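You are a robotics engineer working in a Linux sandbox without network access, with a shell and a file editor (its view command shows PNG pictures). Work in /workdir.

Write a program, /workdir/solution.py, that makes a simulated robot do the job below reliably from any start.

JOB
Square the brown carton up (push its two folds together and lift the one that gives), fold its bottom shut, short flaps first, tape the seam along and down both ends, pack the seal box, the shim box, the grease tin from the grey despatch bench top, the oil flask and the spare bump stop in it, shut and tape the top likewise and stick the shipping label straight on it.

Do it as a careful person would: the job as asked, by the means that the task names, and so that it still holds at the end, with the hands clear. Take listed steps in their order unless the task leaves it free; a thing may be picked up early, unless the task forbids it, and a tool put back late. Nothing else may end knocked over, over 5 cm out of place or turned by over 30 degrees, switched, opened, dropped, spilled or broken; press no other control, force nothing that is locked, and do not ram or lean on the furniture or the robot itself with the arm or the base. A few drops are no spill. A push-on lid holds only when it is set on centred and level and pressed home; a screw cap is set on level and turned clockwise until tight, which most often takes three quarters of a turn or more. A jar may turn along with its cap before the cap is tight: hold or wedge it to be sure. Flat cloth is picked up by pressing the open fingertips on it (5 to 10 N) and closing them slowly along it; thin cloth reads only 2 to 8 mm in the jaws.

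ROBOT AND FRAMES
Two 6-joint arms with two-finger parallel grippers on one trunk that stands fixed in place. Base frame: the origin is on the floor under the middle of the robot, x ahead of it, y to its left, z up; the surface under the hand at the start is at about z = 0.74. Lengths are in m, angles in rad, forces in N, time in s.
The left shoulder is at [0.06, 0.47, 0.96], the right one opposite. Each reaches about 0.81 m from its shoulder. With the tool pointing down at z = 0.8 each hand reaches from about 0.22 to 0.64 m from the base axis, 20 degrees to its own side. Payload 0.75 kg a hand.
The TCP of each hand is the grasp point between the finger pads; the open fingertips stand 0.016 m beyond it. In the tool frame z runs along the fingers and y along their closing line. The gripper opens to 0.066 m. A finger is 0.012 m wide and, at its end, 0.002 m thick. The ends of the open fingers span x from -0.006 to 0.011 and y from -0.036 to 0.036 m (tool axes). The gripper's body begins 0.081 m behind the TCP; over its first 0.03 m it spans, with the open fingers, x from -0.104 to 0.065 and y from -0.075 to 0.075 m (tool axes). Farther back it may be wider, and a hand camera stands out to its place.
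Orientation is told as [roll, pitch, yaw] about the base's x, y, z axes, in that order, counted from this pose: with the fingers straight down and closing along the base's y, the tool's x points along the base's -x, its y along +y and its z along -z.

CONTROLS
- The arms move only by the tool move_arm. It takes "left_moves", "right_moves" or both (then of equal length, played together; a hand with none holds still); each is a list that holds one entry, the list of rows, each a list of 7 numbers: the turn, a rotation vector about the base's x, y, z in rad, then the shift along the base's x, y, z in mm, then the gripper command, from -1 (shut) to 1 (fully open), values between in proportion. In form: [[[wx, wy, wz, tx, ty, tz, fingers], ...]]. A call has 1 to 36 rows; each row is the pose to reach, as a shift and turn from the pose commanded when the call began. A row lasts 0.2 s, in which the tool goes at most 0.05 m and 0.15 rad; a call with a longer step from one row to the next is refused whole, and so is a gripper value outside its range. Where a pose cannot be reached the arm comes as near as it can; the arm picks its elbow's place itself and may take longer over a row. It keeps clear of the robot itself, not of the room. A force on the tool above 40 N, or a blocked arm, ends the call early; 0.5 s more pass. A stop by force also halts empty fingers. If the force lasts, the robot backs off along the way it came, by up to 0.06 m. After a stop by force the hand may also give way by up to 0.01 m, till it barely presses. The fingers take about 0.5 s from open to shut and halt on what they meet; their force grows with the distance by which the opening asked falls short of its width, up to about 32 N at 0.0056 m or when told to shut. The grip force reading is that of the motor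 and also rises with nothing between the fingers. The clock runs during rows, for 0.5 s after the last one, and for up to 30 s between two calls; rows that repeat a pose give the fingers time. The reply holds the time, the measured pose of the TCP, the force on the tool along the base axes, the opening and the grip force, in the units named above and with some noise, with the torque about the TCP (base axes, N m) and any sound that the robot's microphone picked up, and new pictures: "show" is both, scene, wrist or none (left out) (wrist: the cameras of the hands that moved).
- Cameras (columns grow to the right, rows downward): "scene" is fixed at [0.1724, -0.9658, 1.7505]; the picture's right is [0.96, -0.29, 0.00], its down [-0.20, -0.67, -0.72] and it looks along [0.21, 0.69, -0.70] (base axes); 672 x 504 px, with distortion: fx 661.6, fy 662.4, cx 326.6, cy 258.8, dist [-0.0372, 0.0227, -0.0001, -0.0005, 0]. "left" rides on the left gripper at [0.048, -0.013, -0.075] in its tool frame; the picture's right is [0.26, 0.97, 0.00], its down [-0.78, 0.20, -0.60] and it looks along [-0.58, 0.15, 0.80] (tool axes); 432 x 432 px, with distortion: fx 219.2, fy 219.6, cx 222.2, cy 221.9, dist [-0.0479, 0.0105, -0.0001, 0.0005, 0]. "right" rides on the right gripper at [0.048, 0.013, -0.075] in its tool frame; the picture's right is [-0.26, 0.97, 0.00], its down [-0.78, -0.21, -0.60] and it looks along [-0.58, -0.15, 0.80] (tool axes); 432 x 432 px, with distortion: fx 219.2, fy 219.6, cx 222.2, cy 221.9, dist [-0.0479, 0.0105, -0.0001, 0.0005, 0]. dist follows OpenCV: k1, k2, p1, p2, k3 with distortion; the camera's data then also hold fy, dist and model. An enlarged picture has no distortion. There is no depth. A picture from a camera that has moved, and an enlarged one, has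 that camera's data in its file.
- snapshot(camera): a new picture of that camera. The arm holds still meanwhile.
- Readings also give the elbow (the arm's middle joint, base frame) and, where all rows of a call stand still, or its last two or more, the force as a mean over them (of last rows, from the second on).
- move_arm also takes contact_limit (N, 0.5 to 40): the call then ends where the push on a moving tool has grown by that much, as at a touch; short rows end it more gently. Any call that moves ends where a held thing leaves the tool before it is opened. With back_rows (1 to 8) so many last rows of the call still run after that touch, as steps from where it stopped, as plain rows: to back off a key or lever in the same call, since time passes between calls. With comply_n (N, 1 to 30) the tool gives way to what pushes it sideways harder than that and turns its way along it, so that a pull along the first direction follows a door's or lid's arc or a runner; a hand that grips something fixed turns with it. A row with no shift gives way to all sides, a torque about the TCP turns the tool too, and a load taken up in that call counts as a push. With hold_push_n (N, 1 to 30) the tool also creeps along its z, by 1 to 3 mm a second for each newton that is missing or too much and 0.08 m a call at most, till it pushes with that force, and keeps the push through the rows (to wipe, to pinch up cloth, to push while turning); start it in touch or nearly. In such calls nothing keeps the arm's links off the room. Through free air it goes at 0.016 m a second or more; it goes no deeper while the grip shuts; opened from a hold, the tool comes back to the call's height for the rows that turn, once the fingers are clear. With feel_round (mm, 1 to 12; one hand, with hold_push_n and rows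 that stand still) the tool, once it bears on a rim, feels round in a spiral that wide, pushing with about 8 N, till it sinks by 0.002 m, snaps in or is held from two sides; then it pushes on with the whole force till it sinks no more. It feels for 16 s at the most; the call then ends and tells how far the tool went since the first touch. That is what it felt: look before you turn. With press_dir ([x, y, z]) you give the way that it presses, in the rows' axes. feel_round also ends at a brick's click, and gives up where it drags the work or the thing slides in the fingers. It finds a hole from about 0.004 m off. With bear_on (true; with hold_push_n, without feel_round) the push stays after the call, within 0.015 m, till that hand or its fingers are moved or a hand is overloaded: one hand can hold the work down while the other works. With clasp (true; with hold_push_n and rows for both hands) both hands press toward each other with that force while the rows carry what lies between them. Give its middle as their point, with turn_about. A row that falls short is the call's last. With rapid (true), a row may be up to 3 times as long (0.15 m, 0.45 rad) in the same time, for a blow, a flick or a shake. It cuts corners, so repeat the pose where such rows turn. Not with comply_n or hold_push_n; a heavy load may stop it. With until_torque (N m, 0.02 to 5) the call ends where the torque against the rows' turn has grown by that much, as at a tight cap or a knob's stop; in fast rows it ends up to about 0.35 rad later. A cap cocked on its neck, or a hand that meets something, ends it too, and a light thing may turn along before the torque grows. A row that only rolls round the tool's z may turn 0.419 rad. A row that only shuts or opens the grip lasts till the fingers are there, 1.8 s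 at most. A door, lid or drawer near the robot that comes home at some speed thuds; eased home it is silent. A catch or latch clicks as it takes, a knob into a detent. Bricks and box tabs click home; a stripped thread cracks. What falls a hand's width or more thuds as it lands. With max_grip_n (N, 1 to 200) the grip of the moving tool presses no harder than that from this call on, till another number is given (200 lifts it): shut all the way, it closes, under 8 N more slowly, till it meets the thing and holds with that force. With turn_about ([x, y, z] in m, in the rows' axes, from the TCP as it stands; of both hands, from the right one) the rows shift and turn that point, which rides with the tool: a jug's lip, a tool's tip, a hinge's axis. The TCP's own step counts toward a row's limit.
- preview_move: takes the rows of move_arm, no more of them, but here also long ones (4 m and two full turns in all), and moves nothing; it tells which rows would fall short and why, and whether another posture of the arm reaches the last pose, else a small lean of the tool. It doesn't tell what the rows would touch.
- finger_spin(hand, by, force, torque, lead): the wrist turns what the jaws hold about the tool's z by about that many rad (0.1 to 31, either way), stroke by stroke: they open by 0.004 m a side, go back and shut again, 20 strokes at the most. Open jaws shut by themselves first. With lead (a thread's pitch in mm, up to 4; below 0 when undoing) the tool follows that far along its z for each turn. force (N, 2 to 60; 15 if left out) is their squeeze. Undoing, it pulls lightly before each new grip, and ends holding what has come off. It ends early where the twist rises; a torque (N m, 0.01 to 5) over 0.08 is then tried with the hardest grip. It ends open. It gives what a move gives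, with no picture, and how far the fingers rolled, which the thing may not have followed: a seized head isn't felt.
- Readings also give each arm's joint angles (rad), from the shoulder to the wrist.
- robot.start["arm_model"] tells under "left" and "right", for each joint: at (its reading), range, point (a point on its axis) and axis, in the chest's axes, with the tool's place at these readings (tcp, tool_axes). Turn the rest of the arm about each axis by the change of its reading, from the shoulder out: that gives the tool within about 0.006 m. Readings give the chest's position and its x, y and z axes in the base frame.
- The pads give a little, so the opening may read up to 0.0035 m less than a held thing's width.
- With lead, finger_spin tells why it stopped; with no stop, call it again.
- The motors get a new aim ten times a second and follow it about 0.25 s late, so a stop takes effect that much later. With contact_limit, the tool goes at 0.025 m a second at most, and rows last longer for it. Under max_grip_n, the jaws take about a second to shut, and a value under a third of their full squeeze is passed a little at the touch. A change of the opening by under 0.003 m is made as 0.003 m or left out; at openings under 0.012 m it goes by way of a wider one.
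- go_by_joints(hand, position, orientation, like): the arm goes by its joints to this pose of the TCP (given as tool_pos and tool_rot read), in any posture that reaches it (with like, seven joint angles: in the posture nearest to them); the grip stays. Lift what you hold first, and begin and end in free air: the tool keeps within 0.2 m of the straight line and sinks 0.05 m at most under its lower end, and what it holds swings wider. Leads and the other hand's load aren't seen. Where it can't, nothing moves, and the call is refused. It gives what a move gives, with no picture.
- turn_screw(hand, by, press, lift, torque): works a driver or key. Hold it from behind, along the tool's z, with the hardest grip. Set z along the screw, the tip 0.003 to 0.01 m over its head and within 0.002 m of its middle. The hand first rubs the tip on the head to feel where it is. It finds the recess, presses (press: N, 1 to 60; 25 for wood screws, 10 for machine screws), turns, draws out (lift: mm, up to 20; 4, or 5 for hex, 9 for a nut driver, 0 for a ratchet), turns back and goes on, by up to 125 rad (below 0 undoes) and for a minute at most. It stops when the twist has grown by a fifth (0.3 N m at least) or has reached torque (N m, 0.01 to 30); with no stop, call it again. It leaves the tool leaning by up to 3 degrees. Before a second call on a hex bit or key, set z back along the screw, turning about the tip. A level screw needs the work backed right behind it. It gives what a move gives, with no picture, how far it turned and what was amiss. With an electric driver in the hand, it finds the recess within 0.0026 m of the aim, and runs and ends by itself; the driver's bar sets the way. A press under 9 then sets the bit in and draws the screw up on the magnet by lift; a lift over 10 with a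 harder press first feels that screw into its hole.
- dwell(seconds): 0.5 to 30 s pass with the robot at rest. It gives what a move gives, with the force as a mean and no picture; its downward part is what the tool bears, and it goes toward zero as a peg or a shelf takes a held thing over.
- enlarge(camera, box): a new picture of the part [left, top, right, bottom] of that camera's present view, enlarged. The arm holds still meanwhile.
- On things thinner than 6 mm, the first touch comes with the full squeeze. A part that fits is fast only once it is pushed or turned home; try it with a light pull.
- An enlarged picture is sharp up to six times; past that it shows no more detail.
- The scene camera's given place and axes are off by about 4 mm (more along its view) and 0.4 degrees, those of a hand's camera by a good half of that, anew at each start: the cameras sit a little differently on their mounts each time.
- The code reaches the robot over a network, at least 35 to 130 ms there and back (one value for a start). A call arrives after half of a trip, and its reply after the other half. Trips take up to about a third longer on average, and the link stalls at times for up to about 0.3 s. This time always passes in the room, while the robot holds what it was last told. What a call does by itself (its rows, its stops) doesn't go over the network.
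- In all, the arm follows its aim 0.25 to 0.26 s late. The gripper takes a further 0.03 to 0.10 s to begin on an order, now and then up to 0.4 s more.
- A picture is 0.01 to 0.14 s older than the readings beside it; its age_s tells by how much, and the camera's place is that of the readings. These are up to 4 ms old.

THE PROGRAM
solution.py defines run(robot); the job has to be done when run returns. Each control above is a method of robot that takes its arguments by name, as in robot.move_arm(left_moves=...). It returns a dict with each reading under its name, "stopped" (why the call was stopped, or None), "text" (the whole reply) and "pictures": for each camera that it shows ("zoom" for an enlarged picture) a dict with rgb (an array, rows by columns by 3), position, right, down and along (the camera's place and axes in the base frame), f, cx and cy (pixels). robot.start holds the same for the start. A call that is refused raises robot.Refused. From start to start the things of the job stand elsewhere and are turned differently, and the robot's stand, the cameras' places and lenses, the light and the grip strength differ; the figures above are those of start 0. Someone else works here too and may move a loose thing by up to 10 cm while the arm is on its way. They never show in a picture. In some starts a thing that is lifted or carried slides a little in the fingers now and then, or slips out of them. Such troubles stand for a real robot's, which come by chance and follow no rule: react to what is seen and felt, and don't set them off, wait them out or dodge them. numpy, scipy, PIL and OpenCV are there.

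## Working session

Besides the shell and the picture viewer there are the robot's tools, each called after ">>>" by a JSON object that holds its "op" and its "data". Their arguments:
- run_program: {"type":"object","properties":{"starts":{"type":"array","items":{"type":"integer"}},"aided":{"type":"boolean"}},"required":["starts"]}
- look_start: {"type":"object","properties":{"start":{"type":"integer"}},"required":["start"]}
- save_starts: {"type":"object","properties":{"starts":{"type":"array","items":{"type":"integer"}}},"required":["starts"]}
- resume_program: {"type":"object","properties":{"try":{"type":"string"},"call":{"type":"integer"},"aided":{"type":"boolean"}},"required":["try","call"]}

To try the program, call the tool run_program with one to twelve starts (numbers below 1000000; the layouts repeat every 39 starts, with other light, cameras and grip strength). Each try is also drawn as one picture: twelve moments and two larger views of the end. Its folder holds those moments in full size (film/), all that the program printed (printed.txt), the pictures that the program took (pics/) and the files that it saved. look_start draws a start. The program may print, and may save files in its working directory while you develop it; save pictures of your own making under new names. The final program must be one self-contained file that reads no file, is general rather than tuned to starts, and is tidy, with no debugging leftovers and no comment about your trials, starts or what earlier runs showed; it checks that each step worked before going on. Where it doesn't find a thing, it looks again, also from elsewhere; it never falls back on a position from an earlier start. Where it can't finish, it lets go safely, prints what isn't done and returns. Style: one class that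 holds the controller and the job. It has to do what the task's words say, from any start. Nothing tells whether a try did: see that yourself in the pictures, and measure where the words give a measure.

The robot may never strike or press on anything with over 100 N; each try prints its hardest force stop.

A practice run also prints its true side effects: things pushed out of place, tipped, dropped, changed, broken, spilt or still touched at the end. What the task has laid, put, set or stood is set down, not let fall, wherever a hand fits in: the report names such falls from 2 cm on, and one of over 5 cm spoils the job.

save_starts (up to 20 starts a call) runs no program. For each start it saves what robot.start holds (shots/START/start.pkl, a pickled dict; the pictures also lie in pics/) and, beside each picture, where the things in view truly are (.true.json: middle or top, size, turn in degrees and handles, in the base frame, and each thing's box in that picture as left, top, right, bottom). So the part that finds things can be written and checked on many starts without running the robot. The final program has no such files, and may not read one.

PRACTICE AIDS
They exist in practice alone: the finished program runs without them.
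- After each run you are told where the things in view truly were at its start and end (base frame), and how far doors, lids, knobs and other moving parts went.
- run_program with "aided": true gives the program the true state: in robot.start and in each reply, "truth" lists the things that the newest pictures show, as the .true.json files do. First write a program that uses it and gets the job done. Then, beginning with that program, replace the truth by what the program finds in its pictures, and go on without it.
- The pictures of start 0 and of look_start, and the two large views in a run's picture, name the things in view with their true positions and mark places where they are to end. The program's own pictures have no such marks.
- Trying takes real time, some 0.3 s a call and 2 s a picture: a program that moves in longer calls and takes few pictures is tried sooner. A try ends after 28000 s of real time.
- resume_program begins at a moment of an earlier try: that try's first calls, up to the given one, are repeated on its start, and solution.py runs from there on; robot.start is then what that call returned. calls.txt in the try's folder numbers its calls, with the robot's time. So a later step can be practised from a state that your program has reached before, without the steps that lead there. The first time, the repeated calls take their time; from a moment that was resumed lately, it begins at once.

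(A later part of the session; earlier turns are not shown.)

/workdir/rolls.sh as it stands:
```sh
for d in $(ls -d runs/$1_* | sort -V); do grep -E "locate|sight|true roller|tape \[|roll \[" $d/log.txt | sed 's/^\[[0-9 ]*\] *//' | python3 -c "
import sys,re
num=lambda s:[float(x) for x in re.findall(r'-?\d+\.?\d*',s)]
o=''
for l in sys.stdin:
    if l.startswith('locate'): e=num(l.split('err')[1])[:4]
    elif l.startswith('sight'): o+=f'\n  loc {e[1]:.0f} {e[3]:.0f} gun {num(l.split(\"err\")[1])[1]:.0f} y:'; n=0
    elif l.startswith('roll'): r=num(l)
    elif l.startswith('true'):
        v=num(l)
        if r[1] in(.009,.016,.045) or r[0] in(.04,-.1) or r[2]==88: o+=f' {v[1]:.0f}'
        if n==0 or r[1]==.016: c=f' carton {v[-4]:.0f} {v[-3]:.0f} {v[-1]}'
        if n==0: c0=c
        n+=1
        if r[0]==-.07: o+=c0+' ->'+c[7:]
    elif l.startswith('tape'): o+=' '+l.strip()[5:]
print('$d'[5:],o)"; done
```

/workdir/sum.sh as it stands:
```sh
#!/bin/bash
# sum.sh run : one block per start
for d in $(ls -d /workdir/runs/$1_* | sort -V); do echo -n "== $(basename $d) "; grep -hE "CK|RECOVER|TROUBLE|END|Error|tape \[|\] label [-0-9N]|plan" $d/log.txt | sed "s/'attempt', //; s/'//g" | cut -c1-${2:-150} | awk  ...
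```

>>> {"op": "run_program", "data": {"starts": [15,17,21,11,4,5,7,10], "aided": true}}

```text
start 15: the program ran to its end; ended at 664 s after 380 calls; force stops 0; side effects: w carton back bottom is still touched; w carton front bottom is still touched; w gun is still touched; picture: runs/108_start15/film.png
truly, at the start (base frame, m): brown carton middle [0.358, -0.016, 0.742], turned -106.0 degrees; seal box middle [0.238, 0.206, 0.756], turned -68.0 degrees; brown carton inside top [0.315, -0.004, 0.828], turned -106.0 degrees; shim box middle [0.34, 0.285, 0.751], turned 41.0 degrees; grease tin middle [0.322, 0.177, 0.753], turned -102.0 degrees; oil flask middle [0.507, 0.387, 0.755], turned 125.0 degrees; spare bump stop middle [0.48, 0.127, 0.76], turned 177.0 degrees; shipping label middle [0.562, 0.248, 0.815], turned -102.0 degrees; brown carton front bottom flap middle [0.268, 0.009, 0.742], turned to 0.0 degrees (shut 90.0, open 0.0); brown carton left bottom flap middle [0.281, 0.042, 0.749], turned to 0.0 degrees (shut 90.0, open 0.0); label feeder middle [0.587, 0.243, 0.777], turned -102.0 degrees; brown carton left wall middle [0.368, 0.018, 0.749], turned to 2.0 degrees (shut 90.0, open 0.0); brown carton back bottom flap middle [0.222, -0.154, 0.752], turned to 0.0 degrees (shut 90.0, open 0.0); brown carton back wall middle [0.312, -0.179, 0.752], turned to 178.0 degrees (shut 90.0, open 0.0); brown carton left top flap middle [0.454, -0.006, 0.749], turned to 0.0 degrees (shut 90.0, open 0.0); brown carton front top flap middle [0.448, -0.041, 0.742], turned to 0.0 degrees (shut 90.0, open 0.0)
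truly, at the end (base frame, m): brown carton middle [0.298, -0.147, 0.876], turned -31.0 degrees; brown carton inside top [0.343, -0.073, 0.921], turned -31.0 degrees; shim box middle [0.407, 0.461, 0.751], turned -138.0 degrees; grease tin middle [0.385, 0.365, 0.753], turned -44.0 degrees; oil flask middle [0.507, 0.387, 0.755], turned 125.0 degrees; spare bump stop middle [0.282, 0.325, 0.76], turned -132.0 degrees; shipping label middle [0.562, 0.248, 0.815], turned -102.0 degrees; brown carton left bottom flap middle [0.278, -0.035, 0.923], turned to 90.0 degrees (shut 90.0, open 0.0); brown carton front bottom flap middle [0.32, -0.11, 0.927], turned to 90.3 degrees (shut 90.0, open 0.0); brown carton back bottom flap middle [0.371, -0.039, 0.927], turned to 90.3 degrees (shut 90.0, open 0.0); red tape gun middle [0.505, -0.438, 0.769], turned -1.0 degrees; brown carton left wall middle [0.242, -0.011, 0.876], turned to 87.7 degrees (shut 90.0, open 0.0); brown carton right bottom flap middle [0.414, -0.115, 0.919], turned to 95.5 degrees (shut 90.0, open 0.0); brown carton back wall middle [0.394, -0.003, 0.876], turned to 92.3 degrees (shut 90.0, open 0.0); brown carton left top flap middle [0.242, -0.011, 0.787], turned to 0.0 degrees (shut 90.0, open 0.0); brown carton back top flap middle [0.393, -0.003, 0.783], turned to 1.2 degrees (shut 90.0, open 0.0)
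truly, parts that move: brown carton front bottom flap turns from 90 (shut) to 0 (open) degrees: 0 at the start, 0 to 90.3 on the way, 90.3 at the end; brown carton left bottom flap turns from 90 (shut) to 0 (open) degrees: 0 at the start, 0 to 146.3 on the way, 90 at the end; brown carton left wall turns from 90 (shut) to 0 (open) degrees: 2 at the start, 2 to 135 on the way, 87.7 at the end; brown carton back bottom flap turns from 90 (shut) to 0 (open) degrees: 0 at the start, 0 to 90.3 on the way, 90.3 at the end; brown carton back wall turns from 90 (shut) to 0 (open) degrees: 178 at the start, 45 to 178 on the way, 92.3 at the end; brown carton left top flap turns from 90 (shut) to 0 (open) degrees: 0 at the start, 0 to 0 on the way, 0 at the end; brown carton front top flap turns from 90 (shut) to 0 (open) degrees: 0 at the start, -1.2 to 1.4 on the way, 0.8 at the end; brown carton back top flap turns from 90 (shut) to 0 (open) degrees: 0 at the start, 0 to 1.7 on the way, 1.2 at the end

start 17: the program ran to its end; ended at 527 s after 333 calls; force stops 0; side effects: none; picture: runs/108_start17/film.png
truly, at the start (base frame, m): brown carton middle [0.422, -0.196, 0.742], turned -73.0 degrees; seal box middle [0.316, 0.242, 0.756], turned 58.0 degrees; brown carton inside top [0.379, -0.209, 0.828], turned -73.0 degrees; shim box middle [0.359, 0.013, 0.751], turned -83.0 degrees; grease tin middle [0.376, 0.144, 0.753], turned 166.0 degrees; oil flask middle [0.45, 0.245, 0.755], turned 27.0 degrees; spare bump stop middle [0.452, 0.023, 0.76], turned -79.0 degrees; shipping label middle [0.538, 0.075, 0.815], turned -84.0 degrees; label feeder middle [0.564, 0.078, 0.777], turned -84.0 degrees; brown carton left bottom flap middle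 [0.326, -0.188, 0.749], turned to 0.0 degrees (shut 90.0, open 0.0); brown carton left wall middle [0.412, -0.162, 0.749], turned to 2.0 degrees (shut 90.0, open 0.0); brown carton front bottom flap middle [0.332, -0.223, 0.742], turned to 0.0 degrees (shut 90.0, open 0.0); brown carton left top flap middle [0.498, -0.137, 0.749], turned to 0.0 degrees (shut 90.0, open 0.0); brown carton front top flap middle [0.512, -0.169, 0.742], turned to 0.0 degrees (shut 90.0, open 0.0); brown carton back bottom flap middle [0.381, -0.386, 0.752], turned to 0.0 degrees (shut 90.0, open 0.0); brown carton back wall middle [0.471, -0.359, 0.752], turned to 178.0 degrees (shut 90.0, open 0.0)
truly, at the end (base frame, m): brown carton middle [0.287, -0.043, 0.865], turned -83.0 degrees; seal box middle [0.561, 0.292, 0.756], turned 161.0 degrees; brown carton inside top [0.349, -0.036, 0.94], turned -83.0 degrees; shim box middle [0.514, 0.193, 0.751], turned -80.0 degrees; grease tin middle [0.269, 0.289, 0.753], turned 25.0 degrees; oil flask middle [0.45, 0.245, 0.755], turned 27.0 degrees; spare bump stop middle [0.426, 0.315, 0.76], turned -54.0 degrees; shipping label middle [0.538, 0.076, 0.815], turned -84.0 degrees; brown carton right bottom flap middle [0.346, -0.159, 0.982], turned to -0.5 degrees (shut 90.0, open 0.0); brown carton left bottom flap middle [0.316, 0.083, 0.982], turned to 1.3 degrees (shut 90.0, open 0.0); brown carton back bottom flap middle [0.409, -0.027, 1.02], turned to 0.4 degrees (shut 90.0, open 0.0); brown carton right wall middle [0.382, -0.154, 0.899], turned to 90.3 degrees (shut 90.0, open 0.0); brown carton left wall middle [0.351, 0.088, 0.899], turned to 90.3 degrees (shut 90.0, open 0.0); brown carton back wall middle [0.446, -0.022,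 0.934], turned to 89.7 degrees (shut 90.0, open 0.0); brown carton front bottom flap middle [0.251, -0.048, 0.952], turned to 1.2 degrees (shut 90.0, open 0.0); brown carton left top flap middle [0.388, 0.08, 0.818], turned to 16.1 degrees (shut 90.0, open 0.0)
truly, parts that move: brown carton left bottom flap turns from 90 (shut) to 0 (open) degrees: 0 at the start, 0 to 1.3 on the way, 1.3 at the end; brown carton left wall turns from 90 (shut) to 0 (open) degrees: 2 at the start, 2 to 135 on the way, 90.3 at the end; brown carton front bottom flap turns from 90 (shut) to 0 (open) degrees: 0 at the start, 0 to 1.3 on the way, 1.2 at the end; brown carton left top flap turns from 90 (shut) to 0 (open) degrees: 0 at the start, 0 to 16.3 on the way, 16.1 at the end; brown carton front top flap turns from 90 (shut) to 0 (open) degrees: 0 at the start, 0 to 1.1 on the way, 0.9 at the end; brown carton back bottom flap turns from 90 (shut) to 0 (open) degrees: 0 at the start, 0 to 0.4 on the way, 0.4 at the end; brown carton back wall turns from 90 (shut) to 0 (open) degrees: 178 at the start, 45 to 178 on the way, 89.7 at the end; brown carton right bottom flap turns from 90 (shut) to 0 (open) degrees: -0 at the start, -1 to -0 on the way, -0.5 at the end

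start 21: the program ran to its end; ended at 1131 s after 667 calls; force stops 0; side effects: none; picture: runs/108_start21/film.png
truly, at the start (base frame, m): brown carton middle [0.37, -0.065, 0.742], turned -90.0 degrees; seal box middle [0.255, 0.235, 0.756], turned -87.0 degrees; brown carton inside top [0.325, -0.065, 0.828], turned -90.0 degrees; shim box middle [0.565, 0.08, 0.751], turned 93.0 degrees; grease tin middle [0.33, 0.135, 0.753], turned -80.0 degrees; oil flask middle [0.34, 0.243, 0.755], turned -93.0 degrees; spare bump stop middle [0.433, 0.264, 0.76], turned -16.0 degrees; shipping label middle [0.525, 0.195, 0.815], turned -90.0 degrees; brown carton left wall middle [0.37, -0.03, 0.749], turned to 2.0 degrees (shut 90.0, open 0.0); brown carton left bottom flap middle [0.28, -0.03, 0.749], turned to 0.0 degrees (shut 90.0, open 0.0); brown carton front bottom flap middle [0.276, -0.065, 0.742], turned to 0.0 degrees (shut 90.0, open 0.0); brown carton left top flap middle [0.46, -0.03, 0.749], turned to 0.0 degrees (shut 90.0, open 0.0); brown carton front top flap middle [0.464, -0.065, 0.742], turned to 0.0 degrees (shut 90.0, open 0.0); brown carton back wall middle [0.37, -0.235, 0.752], turned to 178.0 degrees (shut 90.0, open 0.0); brown carton back bottom flap middle [0.276, -0.235, 0.752], turned to 0.0 degrees (shut 90.0, open 0.0); brown carton back top flap middle [0.464, -0.235, 0.752], turned to 0.0 degrees (shut 90.0, open 0.0)
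truly, at the end (base frame, m): brown carton middle [0.414, -0.034, 0.792], turned -37.0 degrees; shipping label middle [0.385, -0.071, 0.845], turned -127.0 degrees; red tape gun middle [0.4, -0.501, 0.769], turned 5.0 degrees; brown carton left top flap middle [0.303, -0.057, 0.839], turned to 90.0 degrees (shut 90.0, open 0.0); brown carton left wall middle [0.267, -0.033, 0.792], turned to 88.0 degrees (shut 90.0, open 0.0); brown carton front top flap middle [0.389, -0.069, 0.843], turned to 90.3 degrees (shut 90.0, open 0.0); brown carton back wall middle [0.315, -0.177, 0.792], turned to 92.0 degrees (shut 90.0, open 0.0); brown carton back top flap middle [0.341, -0.142, 0.843], turned to 90.2 degrees (shut 90.0, open 0.0); label feeder middle [0.551, 0.195, 0.777], turned -90.0 degrees; brown carton right top flap middle [0.427, -0.153, 0.839], turned to 90.0 degrees (shut 90.0, open 0.0)
truly, parts that move: brown carton left wall turns from 90 (shut) to 0 (open) degrees: 2 at the start, 2 to 135 on the way, 88 at the end; brown carton left bottom flap turns from 90 (shut) to 0 (open) degrees: 0 at the start, 0 to 146.9 on the way, 89.7 at the end; brown carton front bottom flap turns from 90 (shut) to 0 (open) degrees: 0 at the start, 0 to 90.3 on the way, 90 at the end; brown carton left top flap turns from 90 (shut) to 0 (open) degrees: 0 at the start, 0 to 145.6 on the way, 90 at the end; brown carton front top flap turns from 90 (shut) to 0 (open) degrees: 0 at the start, -24 to 90.3 on the way, 90.3 at the end; brown carton back wall turns from 90 (shut) to 0 (open) degrees: 178 at the start, 45 to 178 on the way, 92 at the end; brown carton back bottom flap turns from 90 (shut) to 0 (open) degrees: 0 at the start, 0 to 90.3 on the way, 90.1 at the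 end; brown carton back top flap turns from 90 (shut) to 0 (open) degrees: 0 at the start, -17.8 to 90.3 on the way, 90.2 at the end

start 11: the program ran to its end; ended at 1181 s after 708 calls; force stops 0; side effects: none; picture: runs/108_start11/film.png
truly, at the start (base frame, m): brown carton middle [0.329, -0.11, 0.742], turned -73.0 degrees; seal box middle [0.349, 0.233, 0.756], turned 14.0 degrees; brown carton inside top [0.286, -0.123, 0.828], turned -73.0 degrees; shim box middle [0.327, 0.091, 0.751], turned 7.0 degrees; grease tin middle [0.532, 0.031, 0.753], turned 9.0 degrees; oil flask middle [0.302, 0.334, 0.755], turned 1.0 degrees; spare bump stop middle [0.528, 0.33, 0.76], turned -61.0 degrees; shipping label middle [0.51, 0.211, 0.815], turned -84.0 degrees; brown carton left wall middle [0.319, -0.076, 0.749], turned to 2.0 degrees (shut 90.0, open 0.0); brown carton left bottom flap middle [0.233, -0.102, 0.749], turned to 0.0 degrees (shut 90.0, open 0.0); brown carton front bottom flap middle [0.239, -0.137, 0.742], turned to 0.0 degrees (shut 90.0, open 0.0); brown carton left top flap middle [0.405, -0.05, 0.749], turned to 0.0 degrees (shut 90.0, open 0.0); brown carton front top flap middle [0.419, -0.083, 0.742], turned to 0.0 degrees (shut 90.0, open 0.0); brown carton back wall middle [0.378, -0.272, 0.752], turned to 178.0 degrees (shut 90.0, open 0.0); brown carton back bottom flap middle [0.288, -0.299, 0.752], turned to 0.0 degrees (shut 90.0, open 0.0); brown carton back top flap middle [0.468, -0.245, 0.752], turned to 0.0 degrees (shut 90.0, open 0.0)
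truly, at the end (base frame, m): brown carton middle [0.402, -0.025, 0.792], turned -36.0 degrees; shipping label middle [0.374, -0.06, 0.845], turned -126.0 degrees; red tape gun middle [0.433, -0.45, 0.769], turned 11.0 degrees; brown carton left top flap middle [0.29, -0.049, 0.839], turned to 90.0 degrees (shut 90.0, open 0.0); brown carton left wall middle [0.254, -0.025, 0.792], turned to 88.0 degrees (shut 90.0, open 0.0); brown carton front top flap middle [0.376, -0.06, 0.843], turned to 90.3 degrees (shut 90.0, open 0.0); label feeder middle [0.536, 0.214, 0.777], turned -84.0 degrees; brown carton back wall middle [0.304, -0.169, 0.792], turned to 92.0 degrees (shut 90.0, open 0.0); brown carton back top flap middle [0.33, -0.134, 0.843], turned to 90.2 degrees (shut 90.0, open 0.0); brown carton right top flap middle [0.416, -0.144, 0.839], turned to 90.0 degrees (shut 90.0, open 0.0)
truly, parts that move: brown carton left wall turns from 90 (shut) to 0 (open) degrees: 2 at the start, 2 to 135 on the way, 88 at the end; brown carton left bottom flap turns from 90 (shut) to 0 (open) degrees: 0 at the start, 0 to 145.8 on the way, 89.7 at the end; brown carton front bottom flap turns from 90 (shut) to 0 (open) degrees: 0 at the start, 0 to 90.3 on the way, 90 at the end; brown carton left top flap turns from 90 (shut) to 0 (open) degrees: 0 at the start, 0 to 145.6 on the way, 90 at the end; brown carton front top flap turns from 90 (shut) to 0 (open) degrees: 0 at the start, -23.6 to 90.3 on the way, 90.3 at the end; brown carton back wall turns from 90 (shut) to 0 (open) degrees: 178 at the start, 45 to 178 on the way, 92 at the end; brown carton back bottom flap turns from 90 (shut) to 0 (open) degrees: 0 at the start, 0 to 90.4 on the way, 90.1 at the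 end; brown carton back top flap turns from 90 (shut) to 0 (open) degrees: 0 at the start, -19.3 to 90.3 on the way, 90.2 at the end

start 4: the program ran to its end; ended at 1337 s after 818 calls; force stops 0; side effects: none; picture: runs/108_start4/film.png
truly, at the start (base frame, m): brown carton middle [0.411, -0.306, 0.742], turned -100.0 degrees; seal box middle [0.334, 0.146, 0.756], turned 15.0 degrees; brown carton inside top [0.367, -0.298, 0.828], turned -100.0 degrees; shim box middle [0.26, -0.079, 0.751], turned 85.0 degrees; grease tin middle [0.344, -0.108, 0.753], turned -83.0 degrees; oil flask middle [0.389, -0.007, 0.755], turned 24.0 degrees; spare bump stop middle [0.441, 0.099, 0.76], turned 37.0 degrees; shipping label middle [0.525, -0.005, 0.815], turned -90.0 degrees; label feeder middle [0.551, -0.005, 0.777], turned -90.0 degrees; brown carton back wall middle [0.38, -0.473, 0.752], turned to 178.0 degrees (shut 90.0, open 0.0); brown carton back bottom flap middle [0.288, -0.457, 0.752], turned to 0.0 degrees (shut 90.0, open 0.0); brown carton back top flap middle [0.473, -0.49, 0.752], turned to 0.0 degrees (shut 90.0, open 0.0); brown carton right wall middle [0.374, -0.508, 0.745], turned to 2.0 degrees (shut 90.0, open 0.0); brown carton left bottom flap middle [0.329, -0.256, 0.749], turned to 0.0 degrees (shut 90.0, open 0.0); brown carton right bottom flap middle [0.286, -0.492, 0.745], turned to -0.0 degrees (shut 90.0, open 0.0); brown carton right top flap middle [0.463, -0.524, 0.745], turned to -0.0 degrees (shut 90.0, open 0.0)
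truly, at the end (base frame, m): brown carton middle [0.401, -0.049, 0.792], turned -37.0 degrees; shipping label middle [0.525, -0.005, 0.815], turned -90.0 degrees; brown carton left top flap middle [0.289, -0.072, 0.839], turned to 90.0 degrees (shut 90.0, open 0.0); brown carton left wall middle [0.253, -0.048, 0.792], turned to 88.2 degrees (shut 90.0, open 0.0); brown carton back top flap middle [0.327, -0.157, 0.843], turned to 90.2 degrees (shut 90.0, open 0.0); brown carton back wall middle [0.302, -0.192, 0.792], turned to 91.8 degrees (shut 90.0, open 0.0); red tape gun middle [0.403, -0.703, 0.769], turned 6.0 degrees; brown carton front top flap middle [0.375, -0.084, 0.843], turned to 90.3 degrees (shut 90.0, open 0.0); brown carton right wall middle [0.449, -0.193, 0.792], turned to 88.2 degrees (shut 90.0, open 0.0)
truly, parts that move: brown carton back wall turns from 90 (shut) to 0 (open) degrees: 178 at the start, 45 to 178 on the way, 91.8 at the end; brown carton back bottom flap turns from 90 (shut) to 0 (open) degrees: 0 at the start, 0 to 90.3 on the way, 90.1 at the end; brown carton back top flap turns from 90 (shut) to 0 (open) degrees: 0 at the start, -17.6 to 90.3 on the way, 90.2 at the end; brown carton right wall turns from 90 (shut) to 0 (open) degrees: 2 at the start, 2 to 135 on the way, 88.2 at the end; brown carton left bottom flap turns from 90 (shut) to 0 (open) degrees: 0 at the start, -0.1 to 146.1 on the way, 89.7 at the end; brown carton right bottom flap turns from 90 (shut) to 0 (open) degrees: -0 at the start, -0 to 157.9 on the way, 89.7 at the end; brown carton right top flap turns from 90 (shut) to 0 (open) degrees: -0 at the start, -0.1 to 143.7 on the way, 90 at the end; brown carton left wall turns from 90 (shut)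 to 0 (open) degrees: 2 at the start, 2 to 135 on the way, 88.2 at the end
The label is 36 degrees askew.

start 5: the program ran to its end; ended at 1402 s after 837 calls; force stops 0; side effects: none; picture: runs/108_start5/film.png
truly, at the start (base frame, m): brown carton middle [0.41, -0.235, 0.742], turned -113.0 degrees; seal box middle [0.328, 0.001, 0.756], turned 78.0 degrees; brown carton inside top [0.369, -0.217, 0.828], turned -113.0 degrees; shim box middle [0.236, 0.108, 0.751], turned 11.0 degrees; grease tin middle [0.244, -0.007, 0.753], turned 52.0 degrees; oil flask middle [0.333, 0.189, 0.755], turned -142.0 degrees; spare bump stop middle [0.417, 0.038, 0.76], turned 132.0 degrees; shipping label middle [0.537, 0.042, 0.815], turned -81.0 degrees; brown carton back top flap middle [0.429, -0.428, 0.752], turned to 0.0 degrees (shut 90.0, open 0.0); brown carton right top flap middle [0.412, -0.459, 0.745], turned to -0.0 degrees (shut 90.0, open 0.0); brown carton back wall middle [0.343, -0.391, 0.752], turned to 178.0 degrees (shut 90.0, open 0.0); brown carton right wall middle [0.329, -0.423, 0.745], turned to 2.0 degrees (shut 90.0, open 0.0); brown carton front top flap middle [0.496, -0.272, 0.742], turned to 0.0 degrees (shut 90.0, open 0.0); label feeder middle [0.562, 0.046, 0.777], turned -81.0 degrees; brown carton back bottom flap middle [0.257, -0.354, 0.752], turned to 0.0 degrees (shut 90.0, open 0.0); brown carton left top flap middle [0.507, -0.238, 0.749], turned to 0.0 degrees (shut 90.0, open 0.0)
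truly, at the end (base frame, m): brown carton middle [0.416, -0.031, 0.792], turned -35.0 degrees; shipping label middle [0.537, 0.042, 0.815], turned -81.0 degrees; brown carton left top flap middle [0.304, -0.056, 0.839], turned to 90.0 degrees (shut 90.0, open 0.0); brown carton left wall middle [0.268, -0.033, 0.792], turned to 88.1 degrees (shut 90.0, open 0.0); brown carton front top flap middle [0.391, -0.066, 0.843], turned to 90.3 degrees (shut 90.0, open 0.0); brown carton back wall middle [0.32, -0.175, 0.792], turned to 91.9 degrees (shut 90.0, open 0.0); brown carton back top flap middle [0.345, -0.14, 0.843], turned to 90.2 degrees (shut 90.0, open 0.0); brown carton right top flap middle [0.431, -0.15, 0.839], turned to 90.0 degrees (shut 90.0, open 0.0); red tape gun middle [0.523, -0.625, 0.769], turned 0.0 degrees
truly, parts that move: brown carton back top flap turns from 90 (shut) to 0 (open) degrees: 0 at the start, -17.7 to 90.3 on the way, 90.2 at the end; brown carton right top flap turns from 90 (shut) to 0 (open) degrees: -0 at the start, -0 to 143.6 on the way, 90 at the end; brown carton back wall turns from 90 (shut) to 0 (open) degrees: 178 at the start, 45 to 178 on the way, 91.9 at the end; brown carton right wall turns from 90 (shut) to 0 (open) degrees: 2 at the start, 2 to 93 on the way, 88.1 at the end; brown carton front top flap turns from 90 (shut) to 0 (open) degrees: 0 at the start, -24.6 to 90.3 on the way, 90.3 at the end; brown carton back bottom flap turns from 90 (shut) to 0 (open) degrees: 0 at the start, 0 to 90.4 on the way, 90.1 at the end; brown carton left top flap turns from 90 (shut) to 0 (open) degrees: 0 at the start, 0 to 145.9 on the way, 90 at the end; brown carton left bottom flap turns from 90 (shut) to 0 (open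) degrees: 0 at the start, 0 to 147.1 on the way, 89.7 at the end
The label is 40 degrees askew.

start 7: the program ran to its end; ended at 1312 s after 777 calls; force stops 1, the hardest at 40 N; side effects: none; picture: runs/108_start7/film.png
truly, at the start (base frame, m): brown carton middle [0.444, -0.126, 0.742], turned -92.0 degrees; seal box middle [0.276, 0.214, 0.756], turned -94.0 degrees; brown carton inside top [0.399, -0.125, 0.828], turned -92.0 degrees; shim box middle [0.239, 0.03, 0.751], turned -119.0 degrees; grease tin middle [0.24, -0.174, 0.753], turned 69.0 degrees; oil flask middle [0.383, 0.125, 0.755], turned 79.0 degrees; spare bump stop middle [0.251, -0.049, 0.76], turned -81.0 degrees; shipping label middle [0.516, 0.103, 0.815], turned -103.0 degrees; brown carton back wall middle [0.439, -0.296, 0.752], turned to 178.0 degrees (shut 90.0, open 0.0); brown carton back bottom flap middle [0.346, -0.293, 0.752], turned to 0.0 degrees (shut 90.0, open 0.0); brown carton back top flap middle [0.533, -0.298, 0.752], turned to 0.0 degrees (shut 90.0, open 0.0); brown carton front bottom flap middle [0.35, -0.123, 0.742], turned to 0.0 degrees (shut 90.0, open 0.0); brown carton left wall middle [0.445, -0.091, 0.749], turned to 2.0 degrees (shut 90.0, open 0.0); label feeder middle [0.541, 0.098, 0.777], turned -103.0 degrees; brown carton left bottom flap middle [0.355, -0.088, 0.749], turned to 0.0 degrees (shut 90.0, open 0.0); brown carton front top flap middle [0.538, -0.129, 0.742], turned to 0.0 degrees (shut 90.0, open 0.0)
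truly, at the end (base frame, m): brown carton middle [0.406, -0.032, 0.792], turned -36.0 degrees; shipping label middle [0.374, -0.069, 0.845], turned -127.0 degrees; brown carton left top flap middle [0.295, -0.056, 0.839], turned to 90.0 degrees (shut 90.0, open 0.0); brown carton left wall middle [0.259, -0.032, 0.792], turned to 88.0 degrees (shut 90.0, open 0.0); red tape gun middle [0.411, -0.64, 0.769], turned -4.0 degrees; brown carton front top flap middle [0.381, -0.067, 0.843], turned to 90.3 degrees (shut 90.0, open 0.0); brown carton back wall middle [0.309, -0.176, 0.792], turned to 92.0 degrees (shut 90.0, open 0.0); brown carton back top flap middle [0.334, -0.141, 0.843], turned to 90.2 degrees (shut 90.0, open 0.0); label feeder middle [0.541, 0.098, 0.777], turned -103.0 degrees; brown carton right top flap middle [0.42, -0.151, 0.839], turned to 90.0 degrees (shut 90.0, open 0.0)
truly, parts that move: brown carton back wall turns from 90 (shut) to 0 (open) degrees: 178 at the start, 45 to 178 on the way, 92 at the end; brown carton back bottom flap turns from 90 (shut) to 0 (open) degrees: 0 at the start, 0 to 90.3 on the way, 90.1 at the end; brown carton back top flap turns from 90 (shut) to 0 (open) degrees: 0 at the start, -19.1 to 90.3 on the way, 90.2 at the end; brown carton front bottom flap turns from 90 (shut) to 0 (open) degrees: 0 at the start, 0 to 90.3 on the way, 90 at the end; brown carton left wall turns from 90 (shut) to 0 (open) degrees: 2 at the start, 2 to 135 on the way, 88 at the end; brown carton left bottom flap turns from 90 (shut) to 0 (open) degrees: 0 at the start, 0 to 147.6 on the way, 89.7 at the end; brown carton front top flap turns from 90 (shut) to 0 (open) degrees: 0 at the start, -24.1 to 90.3 on the way, 90.3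 at the end; brown carton left top flap turns from 90 (shut) to 0 (open) degrees: 0 at the start, 0 to 145.8 on the way, 90 at the end

start 10: the program ran to its end; ended at 618 s after 378 calls; force stops 0; side effects: w carton front bottom is still touched; picture: runs/108_start10/film.png
truly, at the start (base frame, m): brown carton middle [0.333, -0.234, 0.742], turned -80.0 degrees; seal box middle [0.242, 0.132, 0.756], turned -160.0 degrees; brown carton inside top [0.289, -0.241, 0.828], turned -80.0 degrees; shim box middle [0.345, -0.036, 0.751], turned -68.0 degrees; grease tin middle [0.538, -0.109, 0.753], turned 70.0 degrees; oil flask middle [0.335, 0.212, 0.755], turned 178.0 degrees; spare bump stop middle [0.382, 0.117, 0.76], turned 4.0 degrees; shipping label middle [0.474, 0.017, 0.815], turned -75.0 degrees; label feeder middle [0.499, 0.024, 0.777], turned -75.0 degrees; brown carton left wall middle [0.327, -0.199, 0.749], turned to 2.0 degrees (shut 90.0, open 0.0); brown carton back wall middle [0.362, -0.401, 0.752], turned to 178.0 degrees (shut 90.0, open 0.0); brown carton front bottom flap middle [0.24, -0.25, 0.742], turned to 0.0 degrees (shut 90.0, open 0.0); brown carton front top flap middle [0.425, -0.218, 0.742], turned to 0.0 degrees (shut 90.0, open 0.0); brown carton left bottom flap middle [0.238, -0.214, 0.749], turned to 0.0 degrees (shut 90.0, open 0.0); brown carton left top flap middle [0.415, -0.184, 0.749], turned to 0.0 degrees (shut 90.0, open 0.0); brown carton back bottom flap middle [0.269, -0.417, 0.752], turned to 0.0 degrees (shut 90.0, open 0.0)
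truly, at the end (base frame, m): brown carton middle [0.306, -0.161, 0.791], turned -110.0 degrees; seal box middle [0.242, 0.132, 0.756], turned -160.0 degrees; shim box middle [0.441, 0.162, 0.751], turned -1.0 degrees; grease tin middle [0.362, 0.181, 0.753], turned -60.0 degrees; oil flask middle [0.542, 0.221, 0.755], turned 148.0 degrees; spare bump stop middle [0.435, 0.263, 0.76], turned 24.0 degrees; shipping label middle [0.474, 0.017, 0.815], turned -75.0 degrees; brown carton back wall middle [0.368, -0.13, 0.95], turned to 79.3 degrees (shut 90.0, open 0.0); brown carton back bottom flap middle [0.284, -0.097, 0.976], turned to 0.1 degrees (shut 90.0, open 0.0); brown carton back top flap middle [0.453, -0.163, 0.93], turned to -7.6 degrees (shut 90.0, open 0.0); brown carton right wall middle [0.296, -0.259, 0.885], turned to 100.7 degrees (shut 90.0, open 0.0); brown carton right bottom flap middle [0.215, -0.228, 0.91], turned to -0.7 degrees (shut 90.0, open 0.0); brown carton right top flap middle [0.376, -0.291, 0.86], turned to -0.0 degrees (shut 90.0, open 0.0); brown carton left bottom flap middle [0.297, -0.001, 0.882], turned to 1.1 degrees (shut 90.0, open 0.0); brown carton left wall middle [0.378, -0.032, 0.857], turned to 100.7 degrees (shut 90.0, open 0.0); brown carton front bottom flap middle [0.223, -0.128, 0.818], turned to 1.6 degrees (shut 90.0, open 0.0)
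truly, parts that move: brown carton left wall turns from 90 (shut) to 0 (open) degrees: 2 at the start, 2 to 135 on the way, 100.7 at the end; brown carton back wall turns from 90 (shut) to 0 (open) degrees: 178 at the start, 45 to 178 on the way, 79.3 at the end; brown carton front bottom flap turns from 90 (shut) to 0 (open) degrees: 0 at the start, -1.5 to 3.2 on the way, 1.6 at the end; brown carton front top flap turns from 90 (shut) to 0 (open) degrees: 0 at the start, 0 to 0.1 on the way, 0.1 at the end; brown carton left bottom flap turns from 90 (shut) to 0 (open) degrees: 0 at the start, 0 to 1.8 on the way, 1.1 at the end; brown carton left top flap turns from 90 (shut) to 0 (open) degrees: 0 at the start, 0 to 24.6 on the way, 13.1 at the end; brown carton back bottom flap turns from 90 (shut) to 0 (open) degrees: 0 at the start, 0 to 0.1 on the way, 0.1 at the end; brown carton right wall turns from 90 (shut) to 0 (open) degrees: 2 at the start, 2 to 135 on the way, 100.7 at the end
```

```bash
cd /workdir && ./sum.sh 108 190 | grep -v "label None" ; bash rolls.sh 108 | cut -c1-170
```

```text
== 108_start4 [62 90] plan (0.34,-0.14,-90) (0.35,-0.12,-38) (0.35,-0.05,-83) edges 0.19 0.25 fit [14, 2, 0]
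survey:63 
[123 186] RECOVER row 5 (left hand): the held thing left the tool [park, take_item, move, play]
clear:178 square:326 stand:343 short1:358 
[458 760] tape [1. 1. 1.]
bottom:459 turn:502 seal:532 shim:560 grease:588 oil:618 spare:646 short2:672 
[771 1267] tape [1. 1. 1.]
top:772 
[778 1275] label 36.0 ([0.525, -0.005, 0.815], -90.0, 0)
[816 1333] label 36.0 ([0.525, -0.005, 0.815], -90.0, 0)
label:817 
[818 1337] END
== 108_start5 [65 104] plan (0.34,-0.02,-82) (0.37,-0.10,-38) (0.35,-0.05,-83) edges 0.18 0.30 fit [13, 0, 0]
survey:66 clear:180 
[274 439] RECOVER the flat carton could not be slid to its place [square, drag]
square:335 stand:352 short1:367 
[464 795] tape [1. 1. 1.]
bottom:465 turn:496 
[511 879] RECOVER row 4 (left hand): the held thing left the tool [pack, travel, swing, play]
seal:548 shim:578 grease:607 oil:636 spare:664 short2:693 
[790 1332] tape [1. 1. 1.]
top:791 
[797 1339] label 40.0 ([0.537, 0.042, 0.815], -81.0, 0)
[835 1398] label 40.0 ([0.537, 0.042, 0.815], -81.0, 0)
label:836 
[837 1402] END
== 108_start7 [62 93] plan (0.34,-0.04,-90) (0.37,-0.10,-38) (0.35,-0.05,-83) edges 0.20 0.36 fit [5, 0, 0]
survey:63 clear:169 
[176 282] RECOVER row 4 (left hand): the force on the tool passed its limit at 40 N  [square, drag, press_along, move, play]
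square:272 stand:289 short1:304 
[402 693] tape [1. 1. 1.]
bottom:403 turn:434 seal:463 shim:492 grease:523 oil:552 spare:581 short2:607 
[705 1193] tape [1. 1. 1.]
top:706 
[775 1308] label 0.0 ([0.374, -0.069, 0.845], -127.0, 0)
label:776 
[777 1312] END
== 108_start10 [67 113] plan (0.32,-0.08,-90) (0.35,-0.12,-38) (0.31,-0.05,-83) edges 0.18 0.30 fit [40, 4, 4]
survey:68 
[83 146] RECOVER row 5 (left hand): the held thing left the tool [park, take_item, move, play]
clear:199 square:289 
[318 530] RECOVER the carton was not found in a shape that it can have [stand_up, locate]
[338 560] RECOVER the carton was not found in a shape that it can have [recover, locate]
[358 589] RECOVER the carton was not found in a shape that it can have [recover, locate]
[378 618] RECOVER the carton was not found in a shape that it can have [recover, locate]
[378 618] TROUBLE the carton was not found in a shape that it can have [recover, locate]
== 108_start11 [62 96] plan (0.36,0.08,-90) (0.37,-0.10,-38) (0.35,-0.05,-83) edges 0.19 0.45 fit [17, 0, 0]
survey:63 clear:129 square:203 stand:220 short1:235 
[335 574] tape [1. 1. 1.]
bottom:336 turn:367 seal:395 shim:423 grease:451 oil:480 spare:509 short2:535 
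[633 1067] tape [1. 1. 1.]
top:634 
[706 1177] label 0.0 ([0.374, -0.06, 0.845], -126.0, 0)
label:707 
[708 1181] END
== 108_start15 [64 111] plan (0.36,0.10,-90) (0.37,-0.10,-38) (0.35,-0.05,-83) edges 0.21 0.50 fit [12, 0, 0]
survey:65 clear:134 square:184 stand:201 short1:216 
[259 462] RECOVER the tape gun was not gripped [seal, take_gun]
[291 517] RECOVER the tape gun was not gripped [seal, take_gun]
[336 591] RECOVER the tape gun was not gripped [seal, take_gun]
[380 664] RECOVER the tape gun was not gripped [seal, take_gun]
[380 664] TROUBLE the tape gun was not gripped [seal, take_gun]
== 108_start17 [63 98] plan (0.34,0.02,-82) (0.37,-0.10,-30) (0.36,-0.03,-83) edges 0.23 0.36 fit [12, 0, 0]
survey:64 clear:158 square:244 
[273 439] RECOVER the carton was not found in a shape that it can have [stand_up, locate]
[293 468] RECOVER the carton was not found in a shape that it can have [recover, locate]
[313 497] RECOVER the carton was not found in a shape that it can have [recover, locate]
[333 526] RECOVER the carton was not found in a shape that it can have [recover, locate]
[333 526] TROUBLE the carton was not found in a shape that it can have [recover, locate]
== 108_start21 [63 102] plan (0.36,0.04,-90) (0.37,-0.10,-38) (0.35,-0.05,-83) edges 0.18 0.45 fit [12, 0, 0]
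survey:64 clear:129 square:167 stand:185 short1:200 
[296 518] tape [1. 1. 1.]
bottom:297 turn:328 seal:356 shim:384 grease:412 oil:439 spare:468 short2:495 
[594 1016] tape [1. 1. 1.]
top:595 
[665 1127] label -3.999999999999999 ([0.385, -0.071, 0.845], -127.0, 0)
label:666 
[667 1131] END
108_start4 
  loc -3 0 gun -6 y: 4 -1 0 0 -1 4 2 carton 2 4 -0.1 -> 1 1 -0.0 [1. 1. 1.]
  loc -2 -0 gun -2 y: 2 1 5 2 1 -1 1 carton 2 4 0.1 -> 2 4 0.2 [1. 1. 1.]
108_start5 
  loc -4 -1 gun -5 y: -4 -3 4 -2 5 3 6 carton 1 5 0.5 -> 1 4 0.5 [1. 1. 1.]
  loc -4 -0 gun -5 y: -2 -0 -2 -11 0 -2 0 carton 1 6 0.4 -> 1 6 0.4 [1. 1. 1.]
108_start7 
  loc 3 -0 gun 2 y: -0 1 3 2 1 -1 3 carton 1 -3 0.4 -> 1 -3 0.4 [1. 1. 1.]
  loc 4 -1 gun 5 y: -2 -2 -2 -3 -2 -3 3 carton 3 -3 0.5 -> 3 -3 0.5 [1. 1. 1.]
108_start10 
108_start11 
  loc -3 -0 gun -6 y: -5 3 5 5 3 -2 2 carton -2 2 0.3 -> -2 0 0.4 [1. 1. 1.]
  loc -2 -0 gun -1 y: 1 1 4 2 2 -1 2 carton -1 1 0.2 -> -1 1 0.2 [1. 1. 1.]
108_start15 
108_start17 
108_start21 
  loc -0 0 gun -1 y: 1 2 3 1 1 1 3 carton 0 1 -0.1 -> 0 -1 0.0 [1. 1. 1.]
  loc -0 -0 gun -4 y: -3 2 2 -1 0 -0 2 carton 1 1 0.2 -> 1 1 0.2 [1. 1. 1.]
```

```bash
cd /workdir && grep -n -E "CK square" -A8 runs/108_start17/log.txt | cut -c1-220; grep -n -E "CK square" -B3 -A8 runs/108_start10/log.txt | cut -c1-220; grep -A1 "RECOVER" runs/108_start15/log.txt | head -3 | cut -c1-250; cat tmp/t23.py
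```

```text
44:[244 392] CK square 244 real 153
45-[273 439] locate [ 0.362 -0.03 ] -83 err [ -5.   3. -23.  -0.] moved [0. 0. 0.] th 91/90 [0 0 0 1] [  1   0   0   1   1   0 -11  16]
46-[273 439] RECOVER the carton was not found in a shape that it can have ['attempt', 'stand_up', 'locate']
47-[273 439] L [0.381 0.156 1.11 ] e[ 2.  1. -0.] F[ 9 -5  3] o0.0658 R [ 0.368 -0.215  1.11 ] e[ 0.  1. -0.] F[-7 -2 -4] o0.0658
48-[293 468] locate [ 0.362 -0.03 ] -83 err [ -4.   3. -23.  -0.] moved [0. 0. 0.] th 91/90 [0 0 0 1] [  1   0   0   1   1   0 -11  16]
49-[293 468] RECOVER the carton was not found in a shape that it can have ['attempt', 'recover', 'locate']
50-[293 468] L [0.381 0.156 1.111] e[2. 1. 1.] F[10 -6  3] o0.0658 R [ 0.369 -0.216  1.11 ] e[ 1. -1. -0.] F[-7 -3 -5] o0.0658
51-[313 497] locate [ 0.362 -0.03 ] -83 err [ -4.   3. -23.  -0.] moved [0. 0. 0.] th 91/90 [0 0 0 1] [  1   0   0   1   1   0 -11  16]
52-[313 497] RECOVER the carton was not found in a shape that it can have ['attempt', 'recover', 'locate']
54-[267 443]   overbend 0.2636 L [0.298 0.081 0.936] e[-1.  0.  1.] F[ 4 -6 -3] o0.0660 R [ 0.324 -0.191  0.872] e[11. -8. 11.] F[-12 -20  30] o0.0660
55-[288 480] locate [ 0.315 -0.19 ] -90 err [-4. -1. -0.  0.] moved [ 4.  6. -3.] th 93/92 [0 0 0 0] [ 1  0  0  1  0  0 -8 12]
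56-[288 480]   share 0.82
57:[289 485] CK square 289 real 166
58-[318 530] locate [ 0.31 -0.05] -83 err [-26.  96.   5.  19.] moved [0. 0. 0.] th 91/101 [0 0 0 0] [ 2 -1  0  1  0  0 -8 13]
59-[318 530] RECOVER the carton was not found in a shape that it can have ['attempt', 'stand_up', 'locate']
60-[318 530] L [0.348 0.133 1.11 ] e[3. 0. 0.] F[ 8 -5  2] o0.0660 R [ 0.329 -0.237  1.108] e[ 0. -1. -1.] F[-5 -1 -3] o0.0660
61-[338 560] locate [ 0.31 -0.05] -83 err [-26.  96.   5.  19.] moved [0. 0. 0.] th 91/101 [0 0 0 0] [ 2 -1  0  1  0  0 -8 13]
62-[338 560] RECOVER the carton was not found in a shape that it can have ['attempt', 'recover', 'locate']
63-[338 560] L [0.347 0.134 1.112] e[2. 2. 2.] F[ 8 -4  2] o0.0660 R [ 0.328 -0.236  1.109] e[-1.  0. -0.] F[-6 -2 -4] o0.0660
64-[358 589] locate [ 0.31 -0.05] -83 err [-26.  96.   5.  19.] moved [0. 0. 0.] th 91/101 [0 0 0 0] [ 2 -1  0  1  0  0 -8 13]
65-[358 589] RECOVER the carton was not found in a shape that it can have ['attempt', 'recover', 'locate']
[259 462] RECOVER the tape gun was not gripped ['attempt', 'seal', 'take_gun']
[259 462] L [ 0.347 -0.087  0.944] e[10. -4. 29.] F[ 2  0 18] o0.0655 R [ 0.456 -0.46   0.765] e[ 1. -0.  0.] F[0 1 2] o0.0493
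--
import sys; sys.path.insert(0,'/workdir/dev')
from j import *
s=Replay(sys.argv[1])
V=[v for v in s.saved if v['tag'] in sys.argv[2].split(',')][int(sys.argv[3]) if len(sys.argv)>3 else 0:]
sheet([cv2.resize(rgb_of(s.get(v)),(400,400)) for v in V],4)
```

```bash
cd /workdir && sed -n 25,44p runs/108_start17/log.txt | cut -c1-200; sed -n 35,56p runs/108_start10/log.txt | cut -c1-200 | grep -v share; python3 - <<'E'
import cv2,numpy as np,glob
ims=[]
for s in (17,10):
    f=sorted(glob.glob(f'/workdir/runs/108_start{s}/film/*')); print([x.split('/')[-1] for x in f])
E
```

```text
[123 188] set_down left spare bump stop [0.424 0.32 ]
[133 203] find shim box [0.358 0.02 ] -83 err [-1.  7.] 0 
[137 208] find shim box [0.358 0.022] -84 err [-1.  9.] -1 
[140 211] find shim box [0.3   0.006] -73 err [-1.  9.] 1 
[143 213] find shim box [0.299 0.007] -75 err [-2. 10.] -1 
[146 215] find shim box [0.299 0.006] -74 err [-2.  9.] 0 
[150 222] find shim box [0.3   0.003] -74 err [-2.  6.] 0 
[151 223] set_down left shim box [0.51 0.2 ]
[158 235] CK clear 158 real 111
[172 258] locate [ 0.393 -0.213] -80 err [-1.  8. -1.  0.] moved [ 25. -30.   2.] th 2/2 [0 0 0 0] [0 0 0 0 0 0 0 0]
[172 258]   share 0.95
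[189 287] locate [ 0.391 -0.211] -80 err [-1.  8. -1.  0.] moved [-2.  1. -0.] th 2/2 [0 0 0 0] [0 0 0 0 0 0 0 0]
[189 287]   share 0.96
[201 305] locate [ 0.375 -0.189] -82 err [-1.  8. -1.  0.] moved [ 7. -6. -0.] th 2/2 [0 0 0 0] [0 0 0 0 0 0 0 0]
[201 305]   share 0.92
[221 340] locate [ 0.379 -0.185] -83 err [-1.  8. -1.  0.] moved [ 4. -0. -1.] th 20/20 [1 0 0 0] [0 0 0 0 1 0 0 0]
[221 340]   share 0.92
[243 387] locate [ 0.374 -0.104] -89 err [-1.  8. -0.  0.] moved [ 4.  2. -6.] th 92/92 [0 0 0 1] [  1  -1   0   1   1   0 -11  16]
[243 387]   share 0.81
[244 392] CK square 244 real 153
[160 254] find oil flask [0.332 0.21 ] 178 err [-4. -1.] -1 
[164 263] find oil flask [0.331 0.209] 178 err [-5. -2.] -1 
[167 265] find oil flask [0.33  0.209] 178 err [-6. -2.] -1 
[171 272] find oil flask [0.331 0.207] -178 err [-6. -2.] 4 
[172 274] set_down left oil flask [0.537 0.22 ]
[180 286] find grease tin [0.258 0.063] 0 err [-3.  0.]  
[184 293] find grease tin [0.26  0.062] 0 err [-1. -1.]  
[187 295] find grease tin [0.261 0.062] 0 err [-0. -1.]  
[191 302] find grease tin [0.26  0.061] 0 err [ 0. -2.]  
[192 303] set_down left grease tin [0.355 0.18 ]
[199 320] CK clear 199 real 159
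[211 339] locate [ 0.335 -0.295] -94 err [-4. -1. -1.  0.] moved [ 15. -10.  -4.] th 2/2 [0 0 0 0] [0 0 0 0 0 0 0 0]
[223 359] locate [ 0.318 -0.281] -87 err [-4. -1. -1. -0.] moved [ 6. -5. -0.] th 2/2 [0 0 0 0] [0 0 0 0 0 0 0 0]
[240 388] locate [ 0.317 -0.279] -87 err [-4. -1. -1. -0.] moved [-1.  2. -0.] th 2/2 [0 0 0 0] [0 0 0 0 0 0 0 0]
[260 424] locate [ 0.315 -0.276] -87 err [-4. -1. -0.  0.] moved [-1. -1. -0.] th 20/20 [0 0 0 0] [0 0 0 1 0 0 0 0]
[267 443]   overbend 0.2636 L [0.298 0.081 0.936] e[-1.  0.  1.] F[ 4 -6 -3] o0.0660 R [ 0.324 -0.191  0.872] e[11. -8. 11.] F[-12 -20  30] o0.0660
[288 480] locate [ 0.315 -0.19 ] -90 err [-4. -1. -0.  0.] moved [ 4.  6. -3.] th 93/92 [0 0 0 0] [ 1  0  0  1  0  0 -8 12]
['00_0s.png', '01_34s.png', '02_79s.png', '03_122s.png', '04_171s.png', '05_241s.png', '06_322s.png', '07_387s.png', '08_452s.png', '09_482s.png', '10_512s.png', '11_527s.png']
['00_0s.png', '01_37s.png', '02_95s.png', '03_152s.png', '04_205s.png', '05_286s.png', '06_388s.png', '07_480s.png', '08_531s.png', '09_560s.png', '10_603s.png', '11_618s.png']
```

```bash
cd /workdir && python3 - <<'E'
import cv2,numpy as np,glob
ims=[cv2.resize(cv2.imread(f),(600,450)) for f in ['runs/108_start17/film/07_387s.png','runs/108_start17/film/08_452s.png','runs/108_start10/film/07_480s.png','runs/108_start10/film/08_531s.png']]
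cv2.imwrite('tmp/m1.png',np.vstack([np.hstack(ims[:2]),np.hstack(ims[2:])]))
E
```

```text
(no output)
```

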